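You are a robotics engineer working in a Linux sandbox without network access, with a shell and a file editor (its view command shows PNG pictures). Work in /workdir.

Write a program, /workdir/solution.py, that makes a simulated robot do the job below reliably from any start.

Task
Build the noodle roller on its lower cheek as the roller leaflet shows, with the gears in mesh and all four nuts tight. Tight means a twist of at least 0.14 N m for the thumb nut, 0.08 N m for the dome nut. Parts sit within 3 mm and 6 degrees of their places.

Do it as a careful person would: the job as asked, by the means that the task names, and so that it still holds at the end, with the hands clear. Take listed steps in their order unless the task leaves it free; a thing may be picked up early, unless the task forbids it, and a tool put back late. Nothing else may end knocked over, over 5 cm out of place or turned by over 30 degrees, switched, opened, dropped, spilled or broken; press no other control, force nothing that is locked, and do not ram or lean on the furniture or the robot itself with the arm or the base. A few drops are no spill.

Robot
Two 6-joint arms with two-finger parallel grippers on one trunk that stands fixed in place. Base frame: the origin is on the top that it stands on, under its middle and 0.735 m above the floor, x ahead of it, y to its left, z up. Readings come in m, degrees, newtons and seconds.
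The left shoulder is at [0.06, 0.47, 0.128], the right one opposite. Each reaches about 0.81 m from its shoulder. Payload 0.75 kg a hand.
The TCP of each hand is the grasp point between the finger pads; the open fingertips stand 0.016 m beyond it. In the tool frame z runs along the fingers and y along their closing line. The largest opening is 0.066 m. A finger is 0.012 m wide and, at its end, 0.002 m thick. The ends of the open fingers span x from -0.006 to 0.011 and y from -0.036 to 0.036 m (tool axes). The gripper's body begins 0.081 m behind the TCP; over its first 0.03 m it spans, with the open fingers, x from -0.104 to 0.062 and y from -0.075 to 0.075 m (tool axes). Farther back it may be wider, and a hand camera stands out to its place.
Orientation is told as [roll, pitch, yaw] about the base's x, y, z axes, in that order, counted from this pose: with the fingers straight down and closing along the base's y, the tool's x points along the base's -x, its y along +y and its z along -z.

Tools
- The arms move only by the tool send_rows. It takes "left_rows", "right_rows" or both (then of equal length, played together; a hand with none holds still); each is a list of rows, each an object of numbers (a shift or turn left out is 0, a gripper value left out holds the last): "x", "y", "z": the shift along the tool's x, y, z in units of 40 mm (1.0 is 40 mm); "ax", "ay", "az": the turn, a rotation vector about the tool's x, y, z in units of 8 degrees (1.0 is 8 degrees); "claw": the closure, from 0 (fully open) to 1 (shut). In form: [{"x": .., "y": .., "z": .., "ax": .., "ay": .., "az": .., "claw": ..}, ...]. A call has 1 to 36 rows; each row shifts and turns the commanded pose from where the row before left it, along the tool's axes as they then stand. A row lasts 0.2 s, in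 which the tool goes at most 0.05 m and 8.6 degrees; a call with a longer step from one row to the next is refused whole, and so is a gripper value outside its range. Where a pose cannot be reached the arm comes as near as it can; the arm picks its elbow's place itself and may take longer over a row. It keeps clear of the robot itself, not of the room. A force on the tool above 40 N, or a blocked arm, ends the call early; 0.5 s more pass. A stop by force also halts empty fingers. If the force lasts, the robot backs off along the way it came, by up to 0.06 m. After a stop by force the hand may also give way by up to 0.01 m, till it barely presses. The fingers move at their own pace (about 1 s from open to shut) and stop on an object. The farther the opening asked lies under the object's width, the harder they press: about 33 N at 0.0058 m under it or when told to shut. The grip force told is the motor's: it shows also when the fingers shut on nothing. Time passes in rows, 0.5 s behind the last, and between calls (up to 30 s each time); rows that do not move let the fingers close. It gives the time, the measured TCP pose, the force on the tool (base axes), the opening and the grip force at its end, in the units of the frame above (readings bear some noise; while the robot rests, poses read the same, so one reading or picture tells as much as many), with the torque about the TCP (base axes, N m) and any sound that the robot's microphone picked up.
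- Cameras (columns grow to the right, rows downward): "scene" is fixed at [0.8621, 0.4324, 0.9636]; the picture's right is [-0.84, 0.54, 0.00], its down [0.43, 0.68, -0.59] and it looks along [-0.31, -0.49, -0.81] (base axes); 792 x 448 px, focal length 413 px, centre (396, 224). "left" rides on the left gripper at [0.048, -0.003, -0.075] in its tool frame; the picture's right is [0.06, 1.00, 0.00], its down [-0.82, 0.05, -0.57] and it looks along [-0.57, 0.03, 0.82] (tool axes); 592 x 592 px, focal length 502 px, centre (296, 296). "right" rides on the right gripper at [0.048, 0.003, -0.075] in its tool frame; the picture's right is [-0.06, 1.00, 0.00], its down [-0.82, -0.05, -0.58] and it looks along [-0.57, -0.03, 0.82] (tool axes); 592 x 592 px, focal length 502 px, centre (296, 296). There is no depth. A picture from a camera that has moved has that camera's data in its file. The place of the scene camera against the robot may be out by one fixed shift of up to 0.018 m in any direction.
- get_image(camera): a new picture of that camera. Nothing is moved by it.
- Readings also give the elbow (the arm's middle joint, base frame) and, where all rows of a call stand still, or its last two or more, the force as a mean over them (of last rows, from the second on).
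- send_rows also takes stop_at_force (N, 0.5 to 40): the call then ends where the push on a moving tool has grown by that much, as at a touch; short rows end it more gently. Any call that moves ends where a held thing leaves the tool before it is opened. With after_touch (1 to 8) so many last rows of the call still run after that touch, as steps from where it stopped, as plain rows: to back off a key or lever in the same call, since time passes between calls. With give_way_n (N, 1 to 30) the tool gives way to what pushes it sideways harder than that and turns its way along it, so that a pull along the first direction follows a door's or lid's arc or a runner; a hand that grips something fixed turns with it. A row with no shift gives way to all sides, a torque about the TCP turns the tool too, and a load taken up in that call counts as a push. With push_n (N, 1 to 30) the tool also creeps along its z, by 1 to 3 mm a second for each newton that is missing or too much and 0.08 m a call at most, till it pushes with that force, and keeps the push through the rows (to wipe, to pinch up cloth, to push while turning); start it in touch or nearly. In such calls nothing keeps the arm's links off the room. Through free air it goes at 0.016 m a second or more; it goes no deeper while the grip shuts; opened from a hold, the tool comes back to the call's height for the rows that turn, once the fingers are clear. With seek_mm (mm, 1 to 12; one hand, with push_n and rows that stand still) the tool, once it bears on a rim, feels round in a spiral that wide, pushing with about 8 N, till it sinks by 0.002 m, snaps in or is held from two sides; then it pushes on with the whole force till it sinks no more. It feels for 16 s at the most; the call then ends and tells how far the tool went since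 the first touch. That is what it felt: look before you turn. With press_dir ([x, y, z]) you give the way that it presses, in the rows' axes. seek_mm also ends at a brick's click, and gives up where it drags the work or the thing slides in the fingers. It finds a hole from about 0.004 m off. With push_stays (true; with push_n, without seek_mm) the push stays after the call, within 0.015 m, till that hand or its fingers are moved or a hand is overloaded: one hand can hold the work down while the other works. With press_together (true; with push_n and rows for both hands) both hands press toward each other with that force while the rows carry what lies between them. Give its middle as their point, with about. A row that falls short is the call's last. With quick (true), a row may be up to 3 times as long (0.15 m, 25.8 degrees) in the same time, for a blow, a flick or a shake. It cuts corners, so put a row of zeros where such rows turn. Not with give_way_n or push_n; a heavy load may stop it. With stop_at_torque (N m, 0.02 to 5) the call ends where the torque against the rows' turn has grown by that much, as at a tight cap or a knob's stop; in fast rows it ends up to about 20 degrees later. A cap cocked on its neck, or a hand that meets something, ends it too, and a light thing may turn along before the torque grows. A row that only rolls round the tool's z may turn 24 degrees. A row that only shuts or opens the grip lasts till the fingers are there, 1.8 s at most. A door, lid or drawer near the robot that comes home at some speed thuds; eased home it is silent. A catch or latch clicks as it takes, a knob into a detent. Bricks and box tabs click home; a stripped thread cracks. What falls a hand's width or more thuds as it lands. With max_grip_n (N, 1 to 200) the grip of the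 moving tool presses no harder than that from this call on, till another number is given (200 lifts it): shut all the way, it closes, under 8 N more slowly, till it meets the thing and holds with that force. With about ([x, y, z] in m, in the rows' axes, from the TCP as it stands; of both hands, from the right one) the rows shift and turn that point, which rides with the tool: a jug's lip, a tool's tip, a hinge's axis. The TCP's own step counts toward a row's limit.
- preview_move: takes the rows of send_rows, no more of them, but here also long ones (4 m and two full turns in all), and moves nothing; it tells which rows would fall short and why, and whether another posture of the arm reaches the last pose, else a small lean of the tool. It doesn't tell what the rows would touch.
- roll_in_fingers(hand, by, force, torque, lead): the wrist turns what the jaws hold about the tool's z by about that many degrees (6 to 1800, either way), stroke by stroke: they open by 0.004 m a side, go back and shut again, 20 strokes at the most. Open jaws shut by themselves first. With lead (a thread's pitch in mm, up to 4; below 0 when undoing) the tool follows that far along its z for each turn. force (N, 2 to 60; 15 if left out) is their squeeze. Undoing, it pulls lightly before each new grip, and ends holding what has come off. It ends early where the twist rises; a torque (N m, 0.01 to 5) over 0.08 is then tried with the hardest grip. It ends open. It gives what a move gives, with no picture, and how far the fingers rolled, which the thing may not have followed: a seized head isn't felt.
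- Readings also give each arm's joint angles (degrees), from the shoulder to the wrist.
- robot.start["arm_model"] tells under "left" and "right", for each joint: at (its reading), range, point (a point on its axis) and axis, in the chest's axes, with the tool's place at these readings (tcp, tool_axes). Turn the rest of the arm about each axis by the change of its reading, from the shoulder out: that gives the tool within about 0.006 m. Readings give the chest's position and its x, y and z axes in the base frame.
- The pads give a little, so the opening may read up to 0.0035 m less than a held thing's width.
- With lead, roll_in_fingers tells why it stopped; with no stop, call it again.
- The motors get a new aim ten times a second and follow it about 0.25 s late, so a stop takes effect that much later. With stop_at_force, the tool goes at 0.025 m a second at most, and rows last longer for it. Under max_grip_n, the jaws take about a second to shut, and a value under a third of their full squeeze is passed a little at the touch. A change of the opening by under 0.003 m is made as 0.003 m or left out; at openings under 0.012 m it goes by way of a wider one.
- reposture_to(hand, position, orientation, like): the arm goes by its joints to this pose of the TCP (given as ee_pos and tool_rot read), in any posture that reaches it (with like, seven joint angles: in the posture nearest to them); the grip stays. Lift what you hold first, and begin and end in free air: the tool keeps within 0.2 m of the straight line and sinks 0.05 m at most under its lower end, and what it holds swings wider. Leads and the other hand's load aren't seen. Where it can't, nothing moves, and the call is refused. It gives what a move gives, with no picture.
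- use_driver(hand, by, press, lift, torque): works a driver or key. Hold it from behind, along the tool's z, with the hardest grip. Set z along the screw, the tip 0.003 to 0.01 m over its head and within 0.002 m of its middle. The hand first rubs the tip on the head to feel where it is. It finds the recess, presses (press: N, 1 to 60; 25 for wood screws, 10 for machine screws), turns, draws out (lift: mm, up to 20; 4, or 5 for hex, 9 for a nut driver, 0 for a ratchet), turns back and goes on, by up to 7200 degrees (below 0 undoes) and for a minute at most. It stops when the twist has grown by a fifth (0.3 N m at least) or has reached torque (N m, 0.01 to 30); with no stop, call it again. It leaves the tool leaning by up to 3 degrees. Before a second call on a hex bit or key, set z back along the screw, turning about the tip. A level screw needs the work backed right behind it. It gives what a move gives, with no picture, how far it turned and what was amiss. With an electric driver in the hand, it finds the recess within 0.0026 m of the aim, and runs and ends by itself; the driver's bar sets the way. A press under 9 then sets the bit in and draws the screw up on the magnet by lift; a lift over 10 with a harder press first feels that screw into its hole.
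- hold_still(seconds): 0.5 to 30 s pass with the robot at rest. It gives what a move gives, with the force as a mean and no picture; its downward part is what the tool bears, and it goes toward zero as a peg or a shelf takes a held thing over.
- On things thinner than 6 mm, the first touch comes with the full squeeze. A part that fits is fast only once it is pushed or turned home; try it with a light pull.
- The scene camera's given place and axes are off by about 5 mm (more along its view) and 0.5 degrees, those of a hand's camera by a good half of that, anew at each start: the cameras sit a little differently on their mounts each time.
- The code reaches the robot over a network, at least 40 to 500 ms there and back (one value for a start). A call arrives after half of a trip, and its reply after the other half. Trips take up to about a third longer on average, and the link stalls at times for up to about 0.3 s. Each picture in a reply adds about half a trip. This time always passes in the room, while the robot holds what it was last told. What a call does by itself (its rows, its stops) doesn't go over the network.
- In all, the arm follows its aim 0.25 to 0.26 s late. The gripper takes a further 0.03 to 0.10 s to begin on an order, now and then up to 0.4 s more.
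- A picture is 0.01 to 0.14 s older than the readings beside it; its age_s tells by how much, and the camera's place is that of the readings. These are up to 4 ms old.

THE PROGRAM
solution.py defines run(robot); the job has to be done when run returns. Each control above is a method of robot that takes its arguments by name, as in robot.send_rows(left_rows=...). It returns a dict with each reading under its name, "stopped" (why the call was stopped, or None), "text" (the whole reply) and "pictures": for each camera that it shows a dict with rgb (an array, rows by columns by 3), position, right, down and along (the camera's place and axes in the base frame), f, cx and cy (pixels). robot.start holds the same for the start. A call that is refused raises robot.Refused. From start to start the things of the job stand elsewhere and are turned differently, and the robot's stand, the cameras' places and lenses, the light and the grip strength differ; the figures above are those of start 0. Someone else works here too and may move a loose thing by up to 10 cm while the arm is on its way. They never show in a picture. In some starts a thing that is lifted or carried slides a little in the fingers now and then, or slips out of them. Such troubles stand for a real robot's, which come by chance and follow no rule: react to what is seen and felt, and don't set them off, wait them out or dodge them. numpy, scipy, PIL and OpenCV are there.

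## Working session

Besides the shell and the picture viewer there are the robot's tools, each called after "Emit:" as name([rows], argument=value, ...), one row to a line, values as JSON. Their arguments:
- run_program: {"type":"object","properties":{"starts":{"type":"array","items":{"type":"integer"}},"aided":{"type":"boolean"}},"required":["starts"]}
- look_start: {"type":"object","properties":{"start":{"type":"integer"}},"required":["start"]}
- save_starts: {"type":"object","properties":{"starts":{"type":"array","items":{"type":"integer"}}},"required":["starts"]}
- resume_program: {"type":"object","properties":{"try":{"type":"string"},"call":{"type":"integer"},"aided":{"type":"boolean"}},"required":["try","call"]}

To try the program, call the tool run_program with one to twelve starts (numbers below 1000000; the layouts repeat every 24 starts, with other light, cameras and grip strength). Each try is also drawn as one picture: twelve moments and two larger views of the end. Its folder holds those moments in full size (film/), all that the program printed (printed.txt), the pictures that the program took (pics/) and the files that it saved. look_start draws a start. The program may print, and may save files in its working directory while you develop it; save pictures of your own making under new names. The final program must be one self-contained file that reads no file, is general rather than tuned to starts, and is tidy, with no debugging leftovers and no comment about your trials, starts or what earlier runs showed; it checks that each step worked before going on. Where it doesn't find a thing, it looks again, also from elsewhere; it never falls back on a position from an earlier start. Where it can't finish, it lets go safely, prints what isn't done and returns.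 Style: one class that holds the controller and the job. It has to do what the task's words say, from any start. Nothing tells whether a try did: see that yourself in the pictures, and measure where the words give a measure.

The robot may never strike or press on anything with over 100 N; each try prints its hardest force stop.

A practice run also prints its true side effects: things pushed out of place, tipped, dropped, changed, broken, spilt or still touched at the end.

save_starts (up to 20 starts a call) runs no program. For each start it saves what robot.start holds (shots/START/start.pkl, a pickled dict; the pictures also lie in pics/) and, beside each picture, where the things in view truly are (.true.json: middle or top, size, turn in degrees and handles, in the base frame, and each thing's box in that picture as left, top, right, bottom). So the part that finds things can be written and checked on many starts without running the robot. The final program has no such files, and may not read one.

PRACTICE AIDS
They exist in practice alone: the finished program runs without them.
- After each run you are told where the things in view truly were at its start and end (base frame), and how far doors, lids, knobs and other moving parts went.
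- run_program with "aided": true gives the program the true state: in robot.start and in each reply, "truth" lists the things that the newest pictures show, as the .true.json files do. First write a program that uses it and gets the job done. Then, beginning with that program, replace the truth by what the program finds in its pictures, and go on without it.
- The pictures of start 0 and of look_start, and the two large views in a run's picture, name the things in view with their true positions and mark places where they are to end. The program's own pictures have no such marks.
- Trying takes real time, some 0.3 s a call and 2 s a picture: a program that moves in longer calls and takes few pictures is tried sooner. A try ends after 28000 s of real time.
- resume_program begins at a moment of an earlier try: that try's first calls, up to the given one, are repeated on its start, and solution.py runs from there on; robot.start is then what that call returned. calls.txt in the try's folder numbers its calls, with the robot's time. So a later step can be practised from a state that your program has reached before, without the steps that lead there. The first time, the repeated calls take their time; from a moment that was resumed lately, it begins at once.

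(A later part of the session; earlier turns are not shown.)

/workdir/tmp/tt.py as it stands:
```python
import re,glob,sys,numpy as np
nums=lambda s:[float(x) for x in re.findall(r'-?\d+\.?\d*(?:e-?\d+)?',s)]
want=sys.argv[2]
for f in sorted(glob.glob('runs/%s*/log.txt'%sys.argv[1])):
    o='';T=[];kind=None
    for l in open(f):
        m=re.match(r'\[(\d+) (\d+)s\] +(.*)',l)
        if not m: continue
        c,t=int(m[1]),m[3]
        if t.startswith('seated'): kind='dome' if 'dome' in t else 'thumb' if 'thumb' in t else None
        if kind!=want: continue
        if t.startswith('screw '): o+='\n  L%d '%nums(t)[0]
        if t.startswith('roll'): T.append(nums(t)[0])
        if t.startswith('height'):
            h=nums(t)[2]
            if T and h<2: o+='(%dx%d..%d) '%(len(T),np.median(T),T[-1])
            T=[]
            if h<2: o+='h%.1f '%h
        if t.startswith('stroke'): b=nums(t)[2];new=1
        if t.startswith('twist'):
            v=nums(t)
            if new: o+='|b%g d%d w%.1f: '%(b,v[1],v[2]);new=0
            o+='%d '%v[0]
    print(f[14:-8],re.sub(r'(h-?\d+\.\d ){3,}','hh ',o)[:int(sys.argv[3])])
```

```bash
cd /workdir; cat src/g_handling.py
```

```text
    # ------------------------------------------------------------ handling parts

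    def refit(self, part, pose, views, spread, pivot=None):
        pivot = shift(*placed(pose, part.shape.middle)) if pivot is None else pivot
        pose, share = track(part.shape, pose, views, pivot, spread, self.solids(part), part.least_share + 0.25)
        return true_phase(pose, views, self.solids(part)) if part.kind == "gear" else pose, share

    def play(self, arm, part):
        """The freedom of a part between a hand's fingers, just let go by them, or on its thread."""
        ahead, axis = unit(np.cross(self.tool(arm)[:3, 1], part.pose[:3, 2])), part.pose[:3, 2]
        pivot = frame(np.c_[ahead, np.cross(axis, ahead), axis], placed(part.pose, part.site.centre))
        yaw = 4 if part.shape.period else 0.01
        if part.home is not None:
            return pivot, [0.8, 0.8, yaw, 0.5, 0.5, 2]
        return pivot, [0.5, 2, yaw, 2, 0.4, 1.5] if part.holder else [1.5, 1.5, yaw, 0.9, 0.9, 3]

    def check_grip(self, arm, *views):
        """Sees how the part lies in the fingers; tells whether it is seen there."""
        part, tool = arm.held, self.tool(arm)
        part.pose = tool @ part.grip
        pivot, spread = self.play(arm, part)
        seen, share = self.refit(part, part.pose, views, spread, pivot)
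        LOG('grip', part.kind, DIFF(pivot, seen, part.pose), '%.2f' % share, arm.width)
        part.pose, part.grip = seen, inverse(tool) @ seen
        return share > part.least_share

    def pick(self, plan):
        arm, part = plan.arm, plan.part
        self.make_way(arm, part.pose @ plan.tool)
        self.open_for(arm, part.pose @ plan.tool, plan.site.width)
        self.travel(arm, self.solve(arm, shift(z=LIFT) @ part.pose @ plan.tool))
        self.glide(arm, shift(z=LIFT - 8 * MM) @ part.pose @ plan.tool)
        yaw = 3 if part.shape.period or 5 < tilt_of(part.pose) < 175 else 0.01
        seen, share = self.refit(part, part.pose, [self.snapshot(arm)], [0.01, 0.01, yaw, 2, 2, 0.1])
        LOG('pick', part.kind, plan.arm.hand, 'L%d' % ((180 - tilt_of(plan.tool)) * np.sign(plan.tool[2, 0])), 'c%d' % plan.cost, 'stage' if plan.goal is not None else '', (seen - part.pose)[:3, 3] * 1e3, '%.2f' % share)
        if share < part.least_share - 0.08 or gap(seen, part.pose)[1] > 20:
            raise Trouble(f"the {part.kind} is not where it was")
        part.pose, part.site, part.turn = seen, plan.site, plan.turn
        self.grasp(arm, part, plan.tool)
        tool = self.tool(arm)
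        self.glide(arm, shift(z=LIFT) @ tool, 5 * MM)
        if (self.tool(arm) - tool)[2, 3] < LIFT / 4:
            self.glide(arm, tool, push=0)
            self.release(arm)
            raise Trouble(f"the {part.kind} is stuck")
        if not self.check_grip(arm, self.snapshot(arm)):
            raise Trouble(f"the {part.kind} is not seen in the fingers")

    def grasp(self, arm, part, tool):
        """Comes down to a tool pose given in the part's frame, and shuts the fingers there.

        A gear is also held well enough by the teeth next to its widest ones.
        """
        self.glide(arm, shift(z=3 * MM) @ part.pose @ tool)
        self.settle(arm, shift(z=0.7 * MM) @ part.pose @ tool)
        self.jaws(arm, 0)
        if not (-7 if part.kind == "gear" else -3.2) * MM < arm.width - part.site.width < 2 * MM:
            raise Trouble(f"the fingers missed the {part.kind}")
        off = placed(inverse(self.tool(arm)) @ part.pose, part.site.centre) - placed(inverse(tool), part.site.centre)
        part.grip = shift(*off * (1, 0, 1)) @ inverse(tool)
        arm.held, part.holder = part, arm

    def release(self, arm):
        """Lets go of the part and rises from it."""
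        part = arm.held
        self.glide(arm, self.tool(arm), push=0)
        part.pose = self.tool(arm) @ part.grip
        self.jaws(arm, part.site.width + JAW_PLAY)
        arm.held = part.holder = None
        self.glide(arm, shift(z=LIFT) @ self.tool(arm))

    def require_room(self, arm, tool):
        if not self.fits_in(arm, self.solve(arm, tool)):
            raise Trouble(f"the {arm.held.kind} has shifted too far in the fingers")

    def rack(self, arm, goal):
        """Stands the held roller in its hole of the rack."""
        roller = arm.held
        for aside in ASIDES:
            hole = shift(*self.play(arm, roller)[0][:3, 0] * aside) @ goal
            self.settle(arm, shift(z=17 * MM) @ hole @ inverse(roller.grip), roller.grip[:3, 3])
            if self.sink(arm, hole, 10 * MM, 2):
                self.sink(arm, hole, 1.5 * MM, 8)
                return
        raise Trouble(f"the {roller.kind} does not enter its rack")

    def set_down(self, arm, goal):
        """Puts the held part down on the bench and sees how it has come to rest."""
        part, tool = arm.held, goal @ inverse(arm.held.grip)
        self.require_room(arm, tool)
        self.make_way(arm, tool)
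        self.travel(arm, self.solve(arm, shift(z=LIFT) @ tool))
        self.check_grip(arm, self.snapshot(arm))
        if "roller" in part.kind and tilt_of(goal) < 1:
            self.rack(arm, goal)
        else:
            lowest = [placed(pose, part.shape.points)[:, 2].min() for pose in (goal, tool @ part.grip)]
            tool = shift(z=lowest[0] - lowest[1]) @ tool
            self.glide(arm, shift(z=4 * MM) @ tool)
            self.glide(arm, tool, 2 * MM, push=1.5)
        self.release(arm)
        self.refind(part)

    def put_aside(self, arm):
        """Sets the held part down wherever its present grip allows."""
        part = arm.held
        turns = spin("z", np.arange(0, 360, 360 if part.shape.period == 360 else 15))
        goals = np.vstack([place.pose @ turns for place in self.resting_places(part)])
        stance = self.stance(arm, goals @ inverse(part.grip), part.site.width + JAW_PLAY, self.solids(), LIFT)
        stance.cost += REGRIP_COST * 2 * (tilt_of(goals) > 45) + np.abs(stance.joints - self.joints(arm))[:, 5] / 50
        _, index = self.easiest(stance)
        if index is None:
            raise Trouble(f"there is no place to put the {part.kind} down")
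        self.set_down(arm, goals[index])

    # ------------------------------------------------------------ assembling

    def fitted(self, kind=None):
        return [part for part in self.parts if part.home is not None and kind in (None, part.kind)]

    def locate_assembly(self, views, members):
        """Follows the assembly, which may have slid in its nest or ridden up on a peg of it."""
        framework = [member for member in members if member.kind in FRAMEWORK]
        others = self.solids(*framework)
        for arm in self.arms.values():
            others += solids_at(self.tool(arm) @ arm.held.grip, arm.held.shape.solids) if arm.held else []
        pose, share = track(joined(framework), self.assembly, views, self.assembly @ shift(*ASSEMBLY_MIDDLE),
                            [1, 1, 3, 3, 3, 1], others, 0.55, gain=0.22)
        LOG(quiet=(share < .55 or tilt_of(pose) > 1) and LOG('ASSEMBLY', '%.2f' % share, DIFF(shift(*ASSEMBLY_MIDDLE), pose, np.eye(4))))
        level = shift(*placed(pose, ASSEMBLY_MIDDLE)[:2]) @ spin("z", yaw_of(pose)) @ shift(*-ASSEMBLY_MIDDLE[:2])
        self.assembly = level if tilt_of(pose) < 1.5 else pose
        for member in members:
            member.pose = self.assembly @ member.home
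        return share

    def inspect(self, arm, part):
        """Fits the assembly and a part at it to the pictures of both hands; returns the share seen of the part."""
        views = [self.snapshot(arm), self.snapshot(self.other(arm))]
        members = [member for member in self.fitted() if member is not part]
        self.locate_assembly(views, members)
        if part.holder:
            self.check_grip(arm, *views)
            if part.mate.kind == "bush":
                self.check_bush(part, views)
        else:
            (pivot, spread), goal = self.play(arm, part), self.seat_pose(part)
            guesses = part.pose, shift(z=(part.pose - goal)[2, 3] * (part.kind in THREADS)) @ goal
            fits = [self.refit(part, guess, views, spread, pivot) for guess in guesses]
            part.pose, _ = max(fits, key=lambda fit: fit[1])
        share = self.fit_together(arm, part, members, views)
        if part.holder:
            part.grip = inverse(self.tool(arm)) @ part.pose
        return share

    def fit_together(self, arm, part, members, views):
        """Refines the poses of a part, of the assembly and of its members in one fit; returns the part's share seen.

        All ends up as this arm sees it; the other camera gets a motion of its own.
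        """
        middle = self.assembly @ shift(*ASSEMBLY_MIDDLE)
        freedoms = [self.play(arm, part), (middle, [0.3, 0.3, 1, 1.5, 1.5, 0.7]), (middle, [0.3, 0.3, 0.3, 1, 1, 1])]
        views[1].movers, movers = [2], [[0]]
        LOG(quiet=(P0 := part.pose, V0 := views[1].pose))
        for member in members:
            turning = member.kind in TURNING
            movers.append([1])
            if turning or member is part.mate:
                movers[-1] = [len(freedoms), 1]
                freedoms.append((member.pose, [0.25, 0.25, 5 if turning else 0.01, 0.2, 0.2, 0.1]))
        for sharpness, reaches in ((1, (6, 5, 4, 3)), (4, (4, 3, 2, 2))):
            close = closeups(views, placed(part.pose, part.shape.middle), 0.2, sharpness)
            bodies = [(body.shape, body.pose, numbers) for body, numbers in zip([part] + members, movers)]
            motions = fit_bodies(bodies, freedoms, close, reaches, self.solids(part, *members))
            for body, numbers in zip([part] + members, movers):
                body.pose = moved(body.pose, motions, numbers)
            self.assembly = motions[1] @ self.assembly
            for view in views + close:
                view.pose = inverse(moved(np.eye(4), motions, view.movers)) @ view.pose
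        for member in members:
            member.home = member.home @ spin("z", yaw_of(inverse(self.assembly @ member.home) @ member.pose))
        LOG('see', DIFF(freedoms[0][0], part.pose, P0), '%.2f' % agreement(part.shape, part.pose, close, self.solids(part)), 'A', DIFF(middle, self.assembly, np.eye(4)), 'O', DIFF(middle, views[1].pose, V0)[3:], 'M', (part.mate.pose @ inverse(self.assembly @ part.mate.home) @ part.pose - part.pose)[:2, 3] * 1e3)
        return agreement(part.shape, part.pose, close, self.solids(part))

    def check_bush(self, roller, views):
        """Makes sure that the bush under a held roller is still in its hole."""
        bush = roller.mate
        others = self.solids(bush) + solids_at(roller.pose, roller.shape.solids)
        _, share = track(bush.shape, bush.pose, views, bush.pose, [0.3, 0.3, 0.01, 1, 1, 0.5], others, 0.35, gain=0.25)
        if share < 0.35:
            raise self.lost(bush)

    def lost(self, part):
        """Opens the step of a part again that seems to have left the assembly, and has the part looked for."""
        part.home = None
        self.in_work.append(part)
        return Trouble(f"the {part.kind} has left the assembly")

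    @staticmethod
    def seat_pose(part):
        """Where the part is to end, going by how its mate stands now."""
        pose = part.mate.pose @ inverse(part.mate.home) @ part.seat.pose @ part.turn
        return pose @ spin("z", wrapped(yaw_of(part.mate.pose) - yaw_of(pose), 90) if part.kind in KEYED else 0)

    def height(self, arm, goal):
        return (self.tool(arm) @ arm.held.grip - goal)[2, 3]

    def lower(self, arm, goal, stride, push=0, sway=0):
        """Takes the held part a stride down toward its goal, swaying it round with the wrist; returns its height."""
        tool, point, height = goal @ inverse(arm.held.grip), arm.held.grip[:3, 3], self.height(arm, goal)
        count = 13 if sway else 2 + int(stride / (6 * MM))
        heights = np.linspace(height, max(height - stride, -MM), count + 1)[1:]
        path = np.array(self.line(arm, shift(z=heights) @ tool, point))
        phase, swell = np.arange(count) * 2 * np.pi / 5, np.sqrt(np.sin(np.linspace(0.3, np.pi, count)).clip(0))
        circle_round = np.c_[np.cos(phase), np.sin(phase)] * sway * swell[:, None]
        path[:, 3:5] += circle_round @ np.linalg.pinv(jacobian(arm, path[0], point)[3:5, 3:5]).T
        self.follow(arm, path, push=push)
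        LOG(' low %.0f %d %.1f' % (stride * 1e3, push, sway * 1e3), (self.tool(arm) @ arm.held.grip - goal)[:3, 3] * 1e3)
        return self.height(arm, goal)

    def trim(self, arm):
        """Turns the goal of a round part a little if its grip has come out so that the arm would be cramped there."""
        part, turns = arm.held, np.arange(-12, 13, 3)
        if not part.shape.period or "roller" in part.kind:
            tools = self.seat_pose(part) @ spin("z", turns) @ inverse(part.grip)
            stance = self.stance(arm, tools, part.site.width + JAW_PLAY, self.solids(), part.seat.depth + HOVER)
            stance.cost += 1.5 * np.sqrt(np.abs(turns))
            _, index = self.easiest(stance)
            LOG(quiet=index != 4 and LOG('trim', index is not None and turns[index], stance.crowding.get(4), _))
            if index is not None:
                part.turn = part.turn @ spin("z", turns[index])

    def hover(self, arm, depth, aside):
        """Brings the held part to just over this height above its seat, looking until both stay as they were seen.

        The part is taken to lie so far aside in the direction in which the hand's camera sees it least well.
        """
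        part = arm.held
        for _ in range(4):
            tool = self.seat_pose(part) @ inverse(part.grip)
            self.glide(arm, shift(z=depth + 9 * MM) @ tool, point=part.grip[:3, 3])
            if self.inspect(arm, part) < part.least_share - 0.05:
                raise Trouble(f"the {part.kind} is not seen in the fingers")
            self.trim(arm)
            distance, angle = gap(tool, self.seat_pose(part) @ inverse(part.grip))
            if distance < 3 * MM and angle < 3:
                break
        part.grip = inverse(self.tool(arm)) @ shift(*self.play(arm, part)[0][:3, 0] * aside) @ part.pose
        tool = self.seat_pose(part) @ inverse(part.grip)
        self.require_room(arm, tool)
        self.settle(arm, shift(z=depth + 3 * MM) @ tool, part.grip[:3, 3])

    def sink(self, arm, goal, until, hardest):
        """Lowers the part to a height, pushing harder and swaying where it sticks; tells whether it got there."""
        part, height, push = arm.held, self.height(arm, goal), 0
        while height > until and push <= hardest:
            stride = 30 * MM if part.kind == "sleeve" and height < part.seat.depth - 10 * MM else 8 * MM
            before, height = height, self.lower(arm, goal, *((2 * MM, push, 1.3 * MM) if push else (stride,)))
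            push = 0 if before - height > (2 * MM if push else 0.6 * stride) else 2 * push or 2
        return height <= until

    def enter(self, arm, depth):
        """Takes the held part a little way into or onto what it meets at this height above its seat."""
        for aside in ASIDES:
            self.hover(arm, depth, aside)
            if self.sink(arm, self.seat_pose(arm.held), depth - 3 * MM, 4):
                return
        raise Trouble(f"the {arm.held.kind} does not enter")

    def mesh(self, arm):
        """Turns the second gear, and its roller with it, until its teeth drop between those of the first."""
        gear, (first,) = arm.held, self.fitted("gear")
        if not self.sink(arm, self.seat_pose(gear), 19 * MM, 16):
            return
        for trial in (0, 0, 4, -4, 8, -8):
            self.inspect(arm, gear)
            phase = yaw_of(first.home) + yaw_of(inverse(self.assembly) @ gear.pose)
            turn = spin("z", yaw_of(inverse(self.seat_pose(gear)) @ gear.pose) + wrapped(15 - phase, 30) + trial)
            LOG('mesh', phase, yaw_of(turn))
            gear.mate.home, gear.mate.pose = gear.mate.home @ turn, gear.mate.pose @ turn
            turned = shift(z=13 * MM) @ self.seat_pose(gear) @ inverse(gear.grip)
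            self.glide(arm, turned, point=gear.grip[:3, 3], push=0)
            if self.sink(arm, self.seat_pose(gear), 7 * MM, 4):
                return

    def book(self, part, doubt=0.0):
        """Counts a part as fitted if it stands in its seat, or a nut on its thread; tells whether it does."""
        off = (part.pose - self.seat_pose(part))[:3, 3]
        LOG('seated', part.kind, off * 1e3, 'yaw %.1f' % yaw_of(inverse(self.seat_pose(part)) @ part.pose))
        if norm(off[:2]) < 2 * MM + doubt and off[2] < part.seat.spare + doubt:
            turn = spin("z", yaw_of(inverse(self.assembly @ part.seat.pose) @ part.pose))
            part.home = shift(z=off[2] * (part.kind in THREADS)) @ part.seat.pose @ turn
        return part.home is not None

    def insert(self, arm):
        """Puts the held part into its seat; a nut goes as far as the start of its thread."""
        part = arm.held
        self.trim(arm)
        way = shift(z=np.linspace(part.seat.depth + HOVER, 0, 4)) @ self.seat_pose(part) @ inverse(part.grip)
        self.make_way(arm, *way)
        self.travel(arm, self.solve(arm, way[0]))
        self.enter(arm, part.seat.depth)
        if part.kind == "upper cheek":
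            self.enter(arm, ROD_ENDS)
        if part.kind == "gear" and self.fitted("gear"):
            self.mesh(arm)
        for hardest in (8, 16, 16):
            if not arm.held:
                self.grasp(arm, part, inverse(part.grip))
            self.sink(arm, self.seat_pose(part), part.seat.spare, hardest)
            self.release(arm)
            if self.inspect(arm, part) < 0.35 or norm((part.pose - self.seat_pose(part))[:2, 3]) > 3 * MM:
                break
            if self.book(part):
                return
        raise Trouble(f"the {part.kind} does not go home")

    def find_on_mate(self, part):
        """Sees whether a part that got away over its seat has slid onto its mate."""
        goal = self.seat_pose(part)
        if norm((part.pose - goal)[:2, 3]) > 0.035:
            return False
        views = self.look_round(placed(goal, part.shape.middle), part.shape.radius)
        spread = [2, 2, 4 if part.shape.period else 0.01, 1, 1, 3]
        guesses = shift(z=np.arange(0, min(part.seat.depth, 0.03), 0.008)) @ goal
        pose, share = max((self.refit(part, guess, views, spread) for guess in guesses), key=lambda fit: fit[1])
        off = (pose - goal)[:3, 3]
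        LOG('on mate', part.kind, off * 1e3, '%.2f' % share)
        if share < part.least_share + 0.1 or norm(off[:2]) > 4 * MM or off[2] < -3 * MM:
            return False
        part.pose = pose
        self.book(part, doubt=MM)
        return True
```

```bash
cd /workdir; cat src/h_nuts.py src/i_job.py
```

```text
    # ------------------------------------------------------------ screwing

    def wrist_torque(self, arm):
        """How hard the wrist is turning clockwise."""
        return -forward(arm, arm.told)[:3, 2] @ self.reply[f"{arm.hand}_torque"]

    def nut_height(self, arm, nut):
        """Sees how far above its seat the nut stands."""
        height = (nut.home - nut.seat.pose)[2, 3]
        nut.pose = shift(z=height) @ self.seat_pose(nut)
        share = self.inspect(arm, nut)
        off = (nut.pose - self.seat_pose(nut))[:3, 3]
        LOG('height', off * 1e3, 'was %.1f' % ((nut.home - nut.seat.pose)[2, 3] * 1e3))
        if share < 0.3 or norm(off[:2]) > 3 * MM or off[2] < -6 * MM:
            raise self.lost(nut) if height > THREAD_START else Trouble(f"the {nut.kind} is not seen on its thread")
        nut.home = shift(z=max(off[2], 0)) @ nut.seat.pose
        return max(off[2], 0)

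    def begin_stroke(self, nut, stance, height, firm=False):
        """Brings the open jaws round the nut, ready for a stroke, and returns that stroke."""
        arm = stance.arm
        stroke = self.stroke(nut, stance, height, self.obstacles(arm, nut), firm)
        if not stroke.length:
            raise Trouble(f"there is no room to turn the {nut.kind}")
        swung_back = about(self.seat_pose(nut)[:3, 3], spin("z", -stroke.first))
        start = (swung_back if firm else shift(z=-stance.rise)) @ stroke.tool
        depth = (inverse(start) @ self.tool(arm))[2, 3]
        if depth < -7 * MM:
            self.open_for(arm, start, THREADS[nut.kind].width)
            self.settle(arm, start @ shift(z=depth))
        self.glide(arm, start, 16 * MM)
        self.settle(arm, start)
        LOG('stroke', '%d %d' % (stroke.first, stroke.last), 'bite %.1f' % (stroke.worth / stroke.length * 1e3 - 10), 'q3 %d' % arm.told[2], 'rise %.1f' % (stance.rise * 1e3))
        return stroke

    def nut_centre(self, arm, nut, height=0):
        """The middle of the nut's gripped band, in the tool's frame."""
        return placed(inverse(self.tool(arm)) @ self.seat_pose(nut), (0, 0, height + THREADS[nut.kind].top - 4.5 * MM))

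    def swing(self, arm, centre, angle, push=0):
        """Swings the hand clockwise round the upright through a point of the tool."""
        tool = self.tool(arm)
        self.glide(arm, about(placed(tool, centre), spin("z", -angle)) @ tool, 14 * MM, centre, push)

    def start_thread(self, nut, stance, height):
        """Gives the nut its first quarter turn, upright and lightly pressed down, so that it neither cocks nor lifts.

        The hand leans a little further for this, which bends the elbow and so steadies it.
        """
        arm, thread = stance.arm, THREADS[nut.kind]
        further = spin("y", np.clip(60 * stance.attitude[2, 0], -7, 7))
        steady = Record(arm=arm, attitude=stance.attitude @ further, rise=0)
        length = self.stroke(nut, steady, height + MM, self.obstacles(arm, nut), firm=True).length
        self.begin_stroke(nut, stance, height + MM)
        self.jaws(arm, thread.width + JAW_PLAY)
        for _ in range(min(4, round(96 / length)) if length else 0):
            stroke = self.begin_stroke(nut, steady, height + MM, firm=True)
            self.jaws(arm, thread.width - 3.5 * MM, max_grip_n=8)
            centre = self.nut_centre(arm, nut, height)
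            self.swing(arm, centre, stroke.length, push=2)
            LOG(' start', 'T%d' % (1e3 * self.wrist_torque(arm)), 'w%.1f' % (arm.width * 1e3), arm.squeeze, (placed(self.tool(arm), centre) - placed(self.seat_pose(nut), (0, 0, height + thread.top - 4.5 * MM))) * 1e3)
            self.jaws(arm, thread.width + JAW_PLAY, max_grip_n=200)

    def run_down(self, nut, stance, height):
        """Turns the nut some way down with a light grip; tells whether it should be on its seat by now.

        The jaws shut only a little below its width, so they cannot shove it if they lose it.
        """
        arm, thread = stance.arm, THREADS[nut.kind]
        target = height - 3 * MM if height > THREAD_START else -0.3 * MM
        stroke, rises = self.begin_stroke(nut, stance, max(target, 0)), []
        aim = self.aim_for(arm, self.solve(arm, shift(z=-stance.rise) @ stroke.tool))
        first, last = aim @ spin("z", [stroke.first, stroke.last])
        while height > target and len(rises) < 16:
            self.send(arm, [thread.width + JAW_PLAY, first, thread.width - 3.5 * MM, last], max_grip_n=8)
            strayed = (self.tool(arm) - stroke.tool)[:3, 3]
            if arm.squeeze < 1 and not rises:
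                raise self.lost(nut)
            rises.append(strayed[2])
            LOG(' roll T%d' % (1e3 * self.wrist_torque(arm)), 'w%.1f' % (arm.width * 1e3), self.reply[arm.hand + '_grip_force'], strayed * 1e3)
            if arm.squeeze < 1 or arm.width < thread.width - 2.3 * MM:
                break
            height += stance.attitude[2, 2] * thread.pitch * stroke.length / 360
            nut.home = shift(z=max(height, 0)) @ nut.seat.pose
            if abs(sum(rises[-2:])) > 6 * MM or norm(strayed[:2]) > 3 * MM:
                break
        stance.rise = np.clip(stance.rise + sum(rises) / (len(rises) + 2), -2 * MM, 3 * MM)
        self.send(arm, [thread.width + JAW_PLAY, aim @ spin("z", stroke.first / 3)], max_grip_n=200)
        stance.drags.append(0.01 - self.wrist_torque(arm))
        return height <= 0

    @staticmethod
    def is_tight(twists, wanted):
        """Whether the last of these noisy readings show a twist; the fewer they are, the more they must exceed it."""
        counts = np.arange(1, len(twists) + 1)
        margins = np.where(counts < 48, 0.17 / np.sqrt(counts), 0)
        return (np.cumsum(twists[::-1]) / counts > wanted + margins)[1:].any()

    def tighten(self, nut, stance):
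        """Twists the nut with the hardest grip; tells whether it has come tight."""
        arm, thread, twists = stance.arm, THREADS[nut.kind], stance.twists
        for _ in range(4):
            stroke, turned, tight = self.begin_stroke(nut, stance, 0, firm=True), 0, False
            self.jaws(arm, thread.width - JAW_PLAY)
            centre = self.nut_centre(arm, nut)
            while not tight and turned < stroke.length and arm.width > thread.width - 3 * MM:
                step = min(5 if sum(twists[-2:]) > thread.twist else 8, stroke.length - turned + 2)
                self.swing(arm, centre, step)
                if turned:
                    twists.append((self.wrist_torque(arm) - np.median(stance.drags)) / -stance.attitude[2, 2])
                LOG(' twist %d - %d' % (self.wrist_torque(arm) * 1e3, np.median(stance.drags) * 1e3), 'w%.1f' % (arm.width * 1e3), (placed(self.tool(arm), centre) - placed(self.seat_pose(nut), (0, 0, thread.top - 4.5 * MM))) * 1e3)
                turned, tight = turned + step, self.is_tight(twists, thread.twist)
            self.jaws(arm, thread.width + JAW_PLAY)
            if tight or turned < stroke.length:
                break
        return tight

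    def hold_knob(self, hold, nut):
        arm, (crank,) = hold.arm, self.fitted("crank")
        self.make_way(arm, crank.pose @ hold.tool)
        self.open_for(arm, crank.pose @ hold.tool, KNOB.width)
        self.travel(arm, self.solve(arm, shift(z=LIFT) @ crank.pose @ hold.tool))
        self.nut_height(arm, nut)
        self.glide(arm, shift(z=3 * MM) @ crank.pose @ hold.tool)
        self.settle(arm, crank.pose @ hold.tool)
        self.jaws(arm, 0, max_grip_n=12)
        if abs(arm.width - KNOB.width) > 3 * MM:
            raise Trouble("the fingers missed the crank's knob")
        self.glide(arm, self.tool(arm), push=0)

    def leave_knob(self, arm, nut):
        self.jaws(arm, KNOB.width + JAW_PLAY, max_grip_n=200)
        self.make_way(arm, *shift(z=[0, LIFT]) @ self.tool(arm))
        self.glide(arm, shift(z=LIFT) @ self.tool(arm))
        self.nut_height(arm, nut)

    def aim_crank(self, nut, aside=0):
        """Swings the crank by its knob to where the leaflet shows it, or so many degrees aside from there."""
        def swing():
            angle = np.clip(wrapped(yaw_of(crank.seat.pose) + aside - yaw_of(crank.home)), -22, 22)
            knobs = (crank.pose @ spin("z", [0, angle]) @ shift(*KNOB.centre))[:, :3, 3]
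            return angle, shift(*knobs[1] - knobs[0])

        (crank,) = self.fitted("crank")
        for _ in range(8):
            angle, motion = swing()
            LOG('crank off %.1f' % angle)
            if abs(angle) < (6 if aside else 3):
                return
            at_end = solids_at(inverse(motion), self.solids(crank))
            hold = min((self.knob_hold(arm, at_end) for arm in self.arms.values()), key=lambda hold: hold.cost)
            if hold.cost == np.inf:
                break
            self.hold_knob(hold, nut)
            angle, motion = swing()
            self.glide(hold.arm, motion @ self.tool(hold.arm), 3 * MM, push=0)
            for part in self.fitted():
                if part.kind in TURNING:
                    part.home = part.home @ spin("z", angle * np.sign(part.home[1, 3]))
            self.leave_knob(hold.arm, nut)
        raise Trouble("the crank cannot be turned to its place")

    def make_room(self, nut):
        """The stance for turning a nut; a crank that cramps the hands badly is first swung aside."""
        stance = self.nut_stance(nut)
        if nut.kind == "dome nut":
            aside = self.handier_crank(nut, stance.cost - SWING_COST * (1 + len(self.failures)))
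            LOG('aside', aside, stance.cost)
            if aside is not None:
                self.aim_crank(nut, aside)
                stance = self.nut_stance(nut)
        if stance.arm is None:
            raise Trouble(f"there is no room to turn the {nut.kind}")
        return stance

    def screw(self, nut):
        """Runs a nut down its thread and tightens it; for the dome nut, the other hand keeps the crank from turning."""
        stance = self.make_room(nut)
        arm, height = stance.arm, (nut.home - nut.seat.pose)[2, 3]
        tool = self.over_nut(nut, stance.attitude, height, 8 * MM)
        LOG('screw', arm.hand, '%d' % (180 - tilt_of(tool)), 'c%d' % stance.cost)
        if stance.hold:
            self.hold_knob(stance.hold, nut)
        else:
            self.make_way(arm, *tool @ spin("z", (-135, -45, 45, 135)))
        self.jaws(arm, THREADS[nut.kind].width + JAW_PLAY, max_grip_n=200)
        self.travel(arm, self.solve(arm, tool @ shift(z=-HOVER)))
        heights, seated = [], False
        while True:
            if stance.hold and stance.hold.arm.width < KNOB.width - 3 * MM:
                raise Trouble("the crank's knob has slipped out of the fingers")
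            heights.append(self.nut_height(arm, nut))
            if len(heights) > 7 and min(heights[-7:]) > min(heights[:-7]) - 0.3 * MM:
                raise Trouble(f"the {nut.kind} does not come tight")
            try:
                if len(heights) == 1 and heights[0] > THREAD_START:
                    self.start_thread(nut, stance, heights[0])
                if seated and heights[-1] < 0.8 * MM and self.tighten(nut, stance):
                    break
                seated = self.run_down(nut, stance, heights[-1])
            except Trouble:
                if not any(words in self.reply["text"] for words in ("left the tool", "out of reach")):
                    raise
                self.jaws(arm, THREADS[nut.kind].width + JAW_PLAY, max_grip_n=200)
                self.regain(arm)
        self.glide(arm, tool @ shift(z=-HOVER))
        if self.nut_height(arm, nut) > 1.5 * MM:
            raise Trouble(f"the {nut.kind} has jammed above its seat")
        nut.home, nut.tight = nut.seat.pose, True
        if stance.hold:
            self.leave_knob(stance.hold.arm, nut)

    # ------------------------------------------------------------ the sequence

    def recover(self):
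        """After a mishap: frees both hands, and sees where the part in work has got to."""
        for arm in self.arms.values():
            part, arm.friction, arm.doubt = arm.held, np.zeros((6, 2)), FRICTION_DOUBT
            if part:
                self.jaws(arm, 0)
                part.pose = self.tool(arm) @ part.grip
                if arm.width < 2 * MM:
                    arm.held = part.holder = None
            elif arm.squeeze > 2:
                self.jaws(arm, arm.width + JAW_PLAY)
            self.regain(arm)
        while self.in_work:
            part = self.in_work[0]
            if part.holder:
                self.put_aside(part.holder)
            elif part.home is None and not (part.seat and self.find_on_mate(part)):
                self.refind(part)
            self.in_work.pop(0)

    def open_seats(self):
        """The steps of the leaflet that are not done, in their order."""
        done = [part.seat for part in self.fitted() if part.tight or part.kind not in THREADS]
        return [seat for seat in SEATS if all(seat is not other for other in done)]

    def first_of(self, seats):
        """The step to do next; the two lower bushes are fitted in the order that is the easier one."""
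        def cost(first, second):
            plan = self.choose(first)
            if plan is None:
                return np.inf
            bush, lying = plan.part, plan.part.pose
            bush.pose = bush.home = first.pose
            sequel = self.choose(second)
            bush.pose, bush.home = lying, None
            LOG('order', plan.cost, sequel and sequel.cost)
            return plan.cost + (sequel.cost if sequel else HOPELESS)

        return seats[1] if len(seats) == len(SEATS) and cost(seats[1], seats[0]) < cost(*seats[:2]) else seats[0]

    def next_move(self, seat):
        plan = seat.kind == "upper cheek" and self.rescue() or self.choose(seat)
        if plan is None:
            self.search_bench(len(self.failures) + 1)
            plan = self.choose(seat)
        if plan is None:
            raise Trouble(f"no {seat.kind} is found within reach")
        return plan

    def advance(self, seat):
        """Makes one move toward a step of the leaflet: a part is put in or put handier, or a nut is screwed down."""
        nuts = [part for part in self.fitted() if part.seat is seat]
        LOG(quiet=self.failures or CHECK(self, 'screw' if nuts else seat.kind))
        if nuts:
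            self.screw(*nuts)
            return
        plan = self.next_move(seat)
        self.in_work = [plan.part]
        self.pick(plan)
        if plan.goal is None:
            self.insert(plan.arm)
        else:
            self.set_down(plan.arm, plan.goal @ plan.turn)
        self.in_work = []

    def build(self):
        """Works through the leaflet, trying anew after a mishap, and leaves the crank as the leaflet shows it."""
        troubled, moves = False, Counter()
        while True:
            try:
                if troubled:
                    self.recover()
                troubled, seats = False, self.open_seats()
                moves[len(seats)] += 1
                if not seats:
                    return self.aim_crank(*self.fitted("dome nut"))
                if moves[len(seats)] > MOST_MOVES:
                    break
                self.advance(self.first_of(seats))
                if len(self.open_seats()) < len(seats):
                    self.failures = []
            except Exception as trouble:
                LOG('TROUBLE', WHY())
                self.failures.append(self.tool(self.last_moved))
                if len(self.failures) > MISHAPS:
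                    raise
                print(f"Trying again: {trouble}.")
                troubled = True
        raise Trouble(f"the {seats[0].kind} cannot be brought to its seat")

    def withdraw(self):
        """Lets go of everything and takes both hands away."""
        for step in (self.recover, *[partial(self.park, arm) for arm in self.arms.values()] * 2):
            with suppress(Exception):
                step()

    def run(self):
        try:
            self.find_bench()
            for arm in self.arms.values():
                self.survey(arm)
            self.detect(self.views)
            self.build()
        except Exception as trouble:
            left_to_do = [seat.kind for seat in self.open_seats()] + ["setting the crank's direction"]
            print(f"Stopped: {trouble}. Not done: {', '.join(left_to_do)}.")
        self.withdraw()


def run(robot):
    RollerBuilder(robot).run()
```

```bash
cd /workdir; for d in runs/029_* runs/026_* runs/027_*; do echo $d $(stat -c %y $d/printed.txt | cut -c12-19) calls=$(wc -l < $d/calls.txt) pics=$(ls $d/pics 2>/dev/null | wc -l) first=$(ls -tr $d/pics 2>/dev/null | head -1 | xargs -I{} stat -c %y $d/pics/{} | cut -c12-19); done; ls runs/029_start121; cat runs/029_start121/printed.txt; tail -3 runs/029_start121/calls.txt | cut -c1-300
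```

```text
runs/029_start116 23:38:15 calls=1037 pics=400 first=00:00:00
runs/029_start117 23:40:17 calls=1594 pics=524 first=00:00:00
runs/029_start118 00:11:13 calls=314 pics=122 first=00:00:00
runs/029_start119 23:39:13 calls=1261 pics=504 first=00:00:00
runs/029_start120 23:40:20 calls=1245 pics=448 first=00:00:00
runs/029_start121 03:37:21 calls=1957 pics=372 first=00:00:00
runs/029_start122 23:38:21 calls=1397 pics=524 first=00:00:00
runs/029_start123 02:18:22 calls=1457 pics=480 first=00:00:00
runs/029_start124 01:04:09 calls=1188 pics=440 first=00:00:00
runs/029_start125 23:55:05 calls=1037 pics=398 first=00:00:00
runs/029_start126 01:05:00 calls=1185 pics=444 first=00:00:00
runs/029_start127 00:57:27 calls=1145 pics=500 first=00:00:00
runs/026_start73 15:47:36 calls=1282 pics=0 first=
runs/026_start75 15:48:12 calls=1391 pics=0 first=
runs/026_start77 15:48:11 calls=935 pics=0 first=
runs/026_start79 15:48:09 calls=926 pics=0 first=
runs/026_start81 15:47:36 calls=993 pics=0 first=
runs/026_start83 15:48:43 calls=986 pics=0 first=
runs/026_start84 15:48:40 calls=1218 pics=0 first=
runs/026_start86 15:48:43 calls=1115 pics=0 first=
runs/026_start87 15:48:43 calls=1405 pics=0 first=
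runs/026_start88 15:47:36 calls=1011 pics=0 first=
runs/026_start89 15:47:36 calls=1038 pics=0 first=
runs/026_start90 15:48:10 calls=1023 pics=0 first=
runs/027_start100 19:22:38 calls=976 pics=0 first=
runs/027_start102 19:22:20 calls= pics=0 first=
runs/027_start104 19:22:22 calls= pics=0 first=
runs/027_start106 19:22:55 calls=1053 pics=0 first=
runs/027_start109 19:22:54 calls=990 pics=0 first=
runs/027_start91 19:22:22 calls=1083 pics=0 first=
runs/027_start92 19:22:22 calls=891 pics=0 first=
runs/027_start93 19:22:55 calls= pics=0 first=
runs/027_start94 19:22:37 calls=1408 pics=0 first=
runs/027_start95 19:22:37 calls= pics=0 first=
runs/027_start96 19:22:38 calls= pics=0 first=
runs/027_start98 19:22:54 calls=1455 pics=0 first=
calls.txt
film
film.png
pics
printed.txt
solution.py
Trying again: the thumb nut does not come tight.
Trying again: the thumb nut does not come tight.
Trying again: the thumb nut does not come tight.
Trying again: the right hand has come down on something.
Trying again: the right hand has come down on something.
Stopped: the right hand has come down on something. Not done: thumb nut, thumb nut, thumb nut, gear, gear, crank, dome nut, setting the crank's direction.
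1955 2991.4 s send_rows
1956 2995.3 s send_rows
1957 3000.6 s send_rowsbash: runs/027_start102/calls.txt: No such file or directory
bash: runs/027_start104/calls.txt: No such file or directory
bash: runs/027_start93/calls.txt: No such file or directory
bash: runs/027_start95/calls.txt: No such file or directory
bash: runs/027_start96/calls.txt: No such file or directory
```

```bash
cd /workdir; cat src/e_finding.py | sed -n 1,100p; grep -n "def track" -A45 src/c_vision.py
```

```text
    # ------------------------------------------------------------ finding parts

    def missing(self):
        return Counter(seat.kind for seat in SEATS) - Counter(part.kind for part in self.parts)

    def forget(self, part):
        self.parts = [other for other in self.parts if other is not part]

    def detect(self, views):
        """Adds the missing kinds of parts that the views show."""
        for view in views:
            colour = mat_colour(view, self.solids())
            view.mat = view.arm.mat = view.arm.mat if colour is None else colour
        peaks = tint_peaks(views, self.solids())
        for material, kinds in MATERIALS.items():
            for _, place in sorted(peaks[material][:9], key=lambda peak: distances(peak[1], self.leaflet) < 0.025):
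                wanted = [kind for kind in kinds if kind in self.missing()]
                if wanted and clearance(place[None], 0, self.solids()[1:]) > 5 * MM:
                    inland = (np.abs(place - BOARD.pose[:3, 3]) < BOARD.half - 0.02)[:2].all()
                    grounds = np.linspace(BOARD_TOP, 0, 1 if inland else 6)
                    self.adopt(*self.recognise(wanted, views, place, 7 * MM, grounds))

    def recognise(self, kinds, views, place, doubt, grounds):
        """The share seen, the kind and the pose of what fits best near a place; the usual attitudes are tried first."""
        best, solids = (0.0, None, None), self.solids()
        for stage, kind in product((0, 1), kinds):
            if best[0] < SURE_SHARE:
                shape, reach = SHAPES[kind], 0.35 * SHAPES[kind].radius + doubt
                if kind in ATTITUDES:
                    fits = [search(shape, ATTITUDES[kind][stage], views, place, reach, solids, grounds)]
                else:
                    fits = [search_cheek(views, place + (0, 0, 0.03 * stage), self.parts[0].pose, solids)]
                if kind in TALL and stage == 0:
                    fits.append(search_standing(shape, views, place, reach, solids, grounds[0]))
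                for pose, share in fits:
                    if share > best[0] and clearance(placed(pose, [shape.middle]), 0, solids) > MM:
                        best = share, kind, at_rest(shape, pose)
        LOG('detect', best[1], round(best[0], 2), place * 1e3)
        return best

    def adopt(self, share, kind, pose):
        if share > LIKELY_SHARE:
            self.add(kind, pose)

    def confirm(self, part, views):
        """Fits a loose part anew where it was last, and forgets it if it is not there."""
        seen, share = self.refit(part, part.pose, views, [5, 5, 5, 3, 3, 3])
        LOG('confirm', part.kind, DIFF(shift(*part.pose[:3, 3]), seen, part.pose), '%.2f' % share)
        part.pose = at_rest(part.shape, seen)
        sunk = clearance(placed(seen, part.shape.points), 0, [BOARD]) < -4 * MM
        inside = clearance(placed(seen, [part.shape.middle]), 0, self.solids(part)) < -MM
        if share < part.least_share + 0.08 or sunk or inside:
            self.forget(part)

    def look_round(self, place, radius):
        """Pictures of a place from above and from both sides, by the nearer hand."""
        arm = min(self.arms.values(), key=lambda arm: norm(place - placed(arm.base, arm.shoulder)))
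        self.park(self.other(arm))
        views = [self.look(arm, place, swing, slant, 0.24 + radius, lowest=0.07 + 1.8 * radius)
                 for swing, slant in ((0, 5), (55, 38), (-55, 38))]
        return [view for view in views if view]

    def refind(self, part):
        """Looks for a loose part at and round the place where it was last."""
        place = placed(part.pose, part.shape.middle) * (1, 1, 0)
        views = self.look_round(place + (0, 0, 0.025), part.shape.radius)
        self.confirm(part, views)
        if views and part.kind in self.missing():
            self.detect(views)
        best = 0.0, None, None
        for height in self.ledges(place):
            if part.kind in self.missing() and best[0] < SURE_SHARE:
                spot = place + (0, 0, height + 0.01)
                sights = views if height < 0.06 else self.look_round(spot, part.shape.radius)
                found = self.recognise([part.kind], sights, spot, 0.045 - 0.2 * part.shape.radius, np.array([height]))
                best = found if found[0] > best[0] else best
        self.adopt(*best)

    def ledges(self, place):
        """The heights of the flat tops round a place."""
        tops = [(solid.pose[2, 3] + solid.half[2], solid) for solid in self.solids()
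                if not solid.round and solid.half[:2].min() > 0.012 and tilt_of(solid.pose) < 6]
        return sorted({round(top, 3) for top, solid in tops if distances(place + (0, 0, top), solid) < 0.035})

    def search_bench(self, turn):
        """Looks over the whole bench again, from other places in each turn, and finds the loose parts anew."""
        views = []
        for arm in self.arms.values():
            self.park(self.other(arm))
            side = -SIDE[arm.hand]
            for x, y, swing, slant in SURVEY:
                target = np.array([x + 45 * np.cos(2 * turn), side * y + 45 * np.sin(2 * turn), 15]) * MM
                views.append(self.look(arm, target, (-1) ** turn * side * swing, slant + 6, 0.36, lowest=0.21))
        views = [view for view in views if view]
        for part in self.parts:
            if part.home is None:
                middle = placed(part.pose, part.shape.middle)
                self.confirm(part, varied([view for view in views if in_sight(view, middle[None])[0]], middle, 5))
        self.detect(views)
458:def track(shape, pose, views, pivot, spread, blockers, enough, gain=0.06):
459-    """A model's pose fitted to the views, and the share seen of it; if that is too low, it is sought more widely."""
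460-    def fitted(guess, first_reaches):
461-        for sharpness, reaches in ((1.6, first_reaches), (4, (4, 3, 2, 2))):
462-            close = closeups(views, placed(guess, shape.middle), shape.radius + 5 * MM, sharpness)
463-            guess = fit_shape(shape, guess, close, spread, reaches, blockers, pivot)
464-        return guess, agreement(shape, guess, close, blockers)
465-
466-    fits, spread = [fitted(pose, (6, 5, 4, 3))], np.array(spread)
467-    if fits[0][1] < enough:
468-        guesses = scan(shape, pose, views, pivot, 3 * spread * (spread >= 1), blockers)
469-        wider = (fitted(guess, (4, 3, 3)) for guess in guesses)
470-        fits += [fit for fit in wider if fit[1] > fits[0][1] + gain]
471-    return max(fits, key=lambda fit: fit[1])
472-
473-
474-def search(shape, attitudes, views, place, reach, blockers, grounds):
475-    """The pose and the share seen of a part resting near a place, in one of the attitudes on one of the grounds."""
476-    surroundings = place + np.c_[circle(max(reach - 0.02, 0), count=5), [8 * MM] * 5]
477-    views = varied([view for view in views if in_sight(view, surroundings, blockers).sum() > 1], place, 5)
478-    coarse, half = closeups(views[:4], place, shape.radius + reach, 1.4), int(1.4 * reach / MM) + 12
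479-    if not coarse:
480-        return None, 0.0
481-    windows = [edge_windows(view, half) for view in coarse]
482-    steps = np.arange(-reach, reach + MM, 1.5 * MM)
483-    shifts = np.stack(grid(steps, steps, grounds - np.mean(grounds)), 1)
484-    cells = [np.clip(np.round(project(view, place + shifts) - project(view, place)), -half, half).astype(int) + half
485-             for view in coarse]
486-    guesses, near = [], [solid for solid in blockers if distances(place, solid) < 1.5 * reach]
487-    for attitude in attitudes:
488-        pose = resting(shape, attitude, (*place[:2], np.mean(grounds)))
489-        score = np.zeros(len(shifts))
490-        for view, window, cell in zip(coarse, windows, cells):
491-            outline = outline_in(view, shape.edges, pose, solids_at(pose, shape.solids[:4]))
492-            columns, rows = np.round(outline.pixels).astype(int).T
493-            seen = window[np.round(heading(outline.normals) / 22.5).astype(int) % 8, rows, columns]
494-            score += np.tensordot(outline.lengths.astype(np.float32), seen, 1)[cell[:, 1], cell[:, 0]]
495-        for solid in near:
496-            score *= distances(placed(pose, shape.middle) + shifts, solid) > 2 * MM
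497-        guesses.append((score.max(), shift(*shifts[score.argmax()]) @ pose))
498-    guesses = [pose for _, pose in sorted(guesses, key=lambda guess: -guess[0])]
499-    tilts = [round(float(tilt_of(pose))) for pose in guesses]
500-    guesses = [pose for rank, pose in enumerate(guesses) if tilts[:rank].count(tilts[rank]) < 2][:14]
501-    guesses = [fit_shape(shape, pose, coarse, [10, 10, 10, 3, 3, 3], (4, 3, 3, 2)) for pose in guesses]
502-    guesses.sort(key=lambda pose: -agreement(shape, pose, coarse, blockers))
503-    return best_fit(shape, guesses[:3], closeups(views, place, shape.radius + reach, 1.6), blockers)
```

```bash
cd /workdir; for d in runs/029_* runs/026_* runs/027_*; do [ -f $d/calls.txt ] && echo $d L$(( ${d##*start} % 24 )) $(stat -c %y $d/solution.py | cut -c12-16) $(stat -c %y $d/calls.txt | cut -c12-16) calls=$(wc -l < $d/calls.txt); done; ls runs/029_start121/pics | grep png | tail -130 | tr '\n' ' '; cat tmp/m.py
```

```text
runs/029_start116 L20 23:38 00:00 calls=1037
runs/029_start117 L21 23:40 00:00 calls=1594
runs/029_start118 L22 23:39 00:00 calls=314
runs/029_start119 L23 23:39 00:00 calls=1261
runs/029_start120 L0 23:40 00:00 calls=1245
runs/029_start121 L1 23:40 00:00 calls=1957
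runs/029_start122 L2 23:38 00:00 calls=1397
runs/029_start123 L3 23:39 00:00 calls=1457
runs/029_start124 L4 23:39 00:00 calls=1188
runs/029_start125 L5 23:38 00:00 calls=1037
runs/029_start126 L6 23:38 00:00 calls=1185
runs/029_start127 L7 23:39 00:00 calls=1145
runs/026_start73 L1 15:47 00:00 calls=1282
runs/026_start75 L3 15:48 00:00 calls=1391
runs/026_start77 L5 15:48 00:00 calls=935
runs/026_start79 L7 15:48 00:00 calls=926
runs/026_start81 L9 15:47 00:00 calls=993
runs/026_start83 L11 15:48 00:00 calls=986
runs/026_start84 L12 15:48 00:00 calls=1218
runs/026_start86 L14 15:48 00:00 calls=1115
runs/026_start87 L15 15:48 00:00 calls=1405
runs/026_start88 L16 15:47 00:00 calls=1011
runs/026_start89 L17 15:47 00:00 calls=1038
runs/026_start90 L18 15:48 00:00 calls=1023
runs/027_start100 L4 19:22 00:00 calls=976
runs/027_start106 L10 19:22 00:00 calls=1053
runs/027_start109 L13 19:22 00:00 calls=990
runs/027_start91 L19 19:22 00:00 calls=1083
runs/027_start92 L20 19:22 00:00 calls=891
runs/027_start94 L22 19:22 00:00 calls=1408
runs/027_start98 L2 19:22 00:00 calls=1455
1513_left.png 151_right.png 154_right.png 155_left.png 1593_right.png 1594_left.png 1675_right.png 1676_left.png 167_right.png 168_left.png 173_right.png 1757_right.png 1758_left.png 178_right.png 181_right.png 182_left.png 1834_right.png 1835_left.png 190_right.png 1916_right.png 1917_left.png 191_left.png 1920_right.png 1921_left.png 1946_right.png 1947_left.png 195_right.png 1987_right.png 1988_left.png 2010_right.png 2011_left.png 202_right.png 205_right.png 206_left.png 216_right.png 217_left.png 221_right.png 228_right.png 231_right.png 232_left.png 244_right.png 245_left.png 251_right.png 256_right.png 260_right.png 261_left.png 274_right.png 275_left.png 281_right.png 289_right.png 292_right.png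 293_left.png 308_right.png 309_left.png 316_left.png 324_left.png 327_left.png 328_right.png 334_left.png 335_right.png 346_left.png 347_right.png 354_right.png 361_right.png 364_right.png 365_left.png 378_right.png 379_left.png 384_right.png 393_right.png 396_right.png 405_right.png 408_right.png 412_right.png 417_right.png 425_right.png 428_right.png 429_left.png 443_right.png 444_left.png 450_left.png 455_left.png 458_left.png 459_right.png 467_left.png 468_right.png 473_right.png 474_left.png 533_right.png 534_left.png 540_right.png 541_left.png 553_right.png 554_left.png 568_right.png 569_left.png 579_right.png 580_left.png 589_right.png 590_left.png 600_right.png 601_left.png 616_right.png 617_left.png 646_right.png 647_left.png 669_right.png 670_left.png 685_right.png 686_left.png 700_right.png 701_left.png 730_right.png 731_left.png 746_right.png 747_left.png 776_right.png 777_left.png 791_right.png 792_left.png 795_right.png 796_left.png 818_right.png 819_left.png 836_right.png 837_left.png 866_right.png 867_left.png 942_right.png 943_left.png import sys,cv2,numpy as np,glob,os
S=int(os.environ.get('S',380));cols=int(sys.argv[1]);ims=[]
for a in sys.argv[2:]:
    if ':' in a: run,a=a.split(':')
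    f=glob.glob(f'/workdir/runs/029_start{run}/pics/{a}_*.png')[0];im=cv2.resize(cv2.imread(f),(S,S),interpolation=cv2.INTER_AREA);im=(255*(im/255)**.8).astype(np.uint8)
    cv2.putText(im,f'{run}:{a}',(2,14),0,.5,(0,255,255),1);ims.append(im)
while len(ims)%cols: ims.append(ims[0]*0)
cv2.imwrite('/workdir/tmp/a.jpg',np.vstack([np.hstack(ims[i:i+cols]) for i in range(0,len(ims),cols)]))
```

```bash
cd /workdir; ls runs/029_start121/pics | grep right.png | sort -n | tail -32 | tr '\n' ' '; S=380 python3 tmp/m.py 4 121:866 942 1512 1593 1916 1946 1987 2010; python3 tmp/tt.py '026_start73' thumb | cut -c1-400 | head -20
```

```text
616_right.png 646_right.png 669_right.png 685_right.png 700_right.png 730_right.png 746_right.png 776_right.png 791_right.png 795_right.png 818_right.png 836_right.png 866_right.png 942_right.png 1019_right.png 1095_right.png 1170_right.png 1245_right.png 1320_right.png 1395_right.png 1399_right.png 1423_right.png 1512_right.png 1593_right.png 1675_right.png 1757_right.png 1834_right.png 1916_right.png 1920_right.png 1946_right.png 1987_right.png 2010_right.png Traceback (most recent call last):
  File "/workdir/tmp/tt.py", line 24, in <module>
    print(f[14:-8],re.sub(r'(h-?\d+\.\d ){3,}','hh ',o)[:int(sys.argv[3])])
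                                                             ~~~~~~~~^^^
IndexError: list index out of range
```

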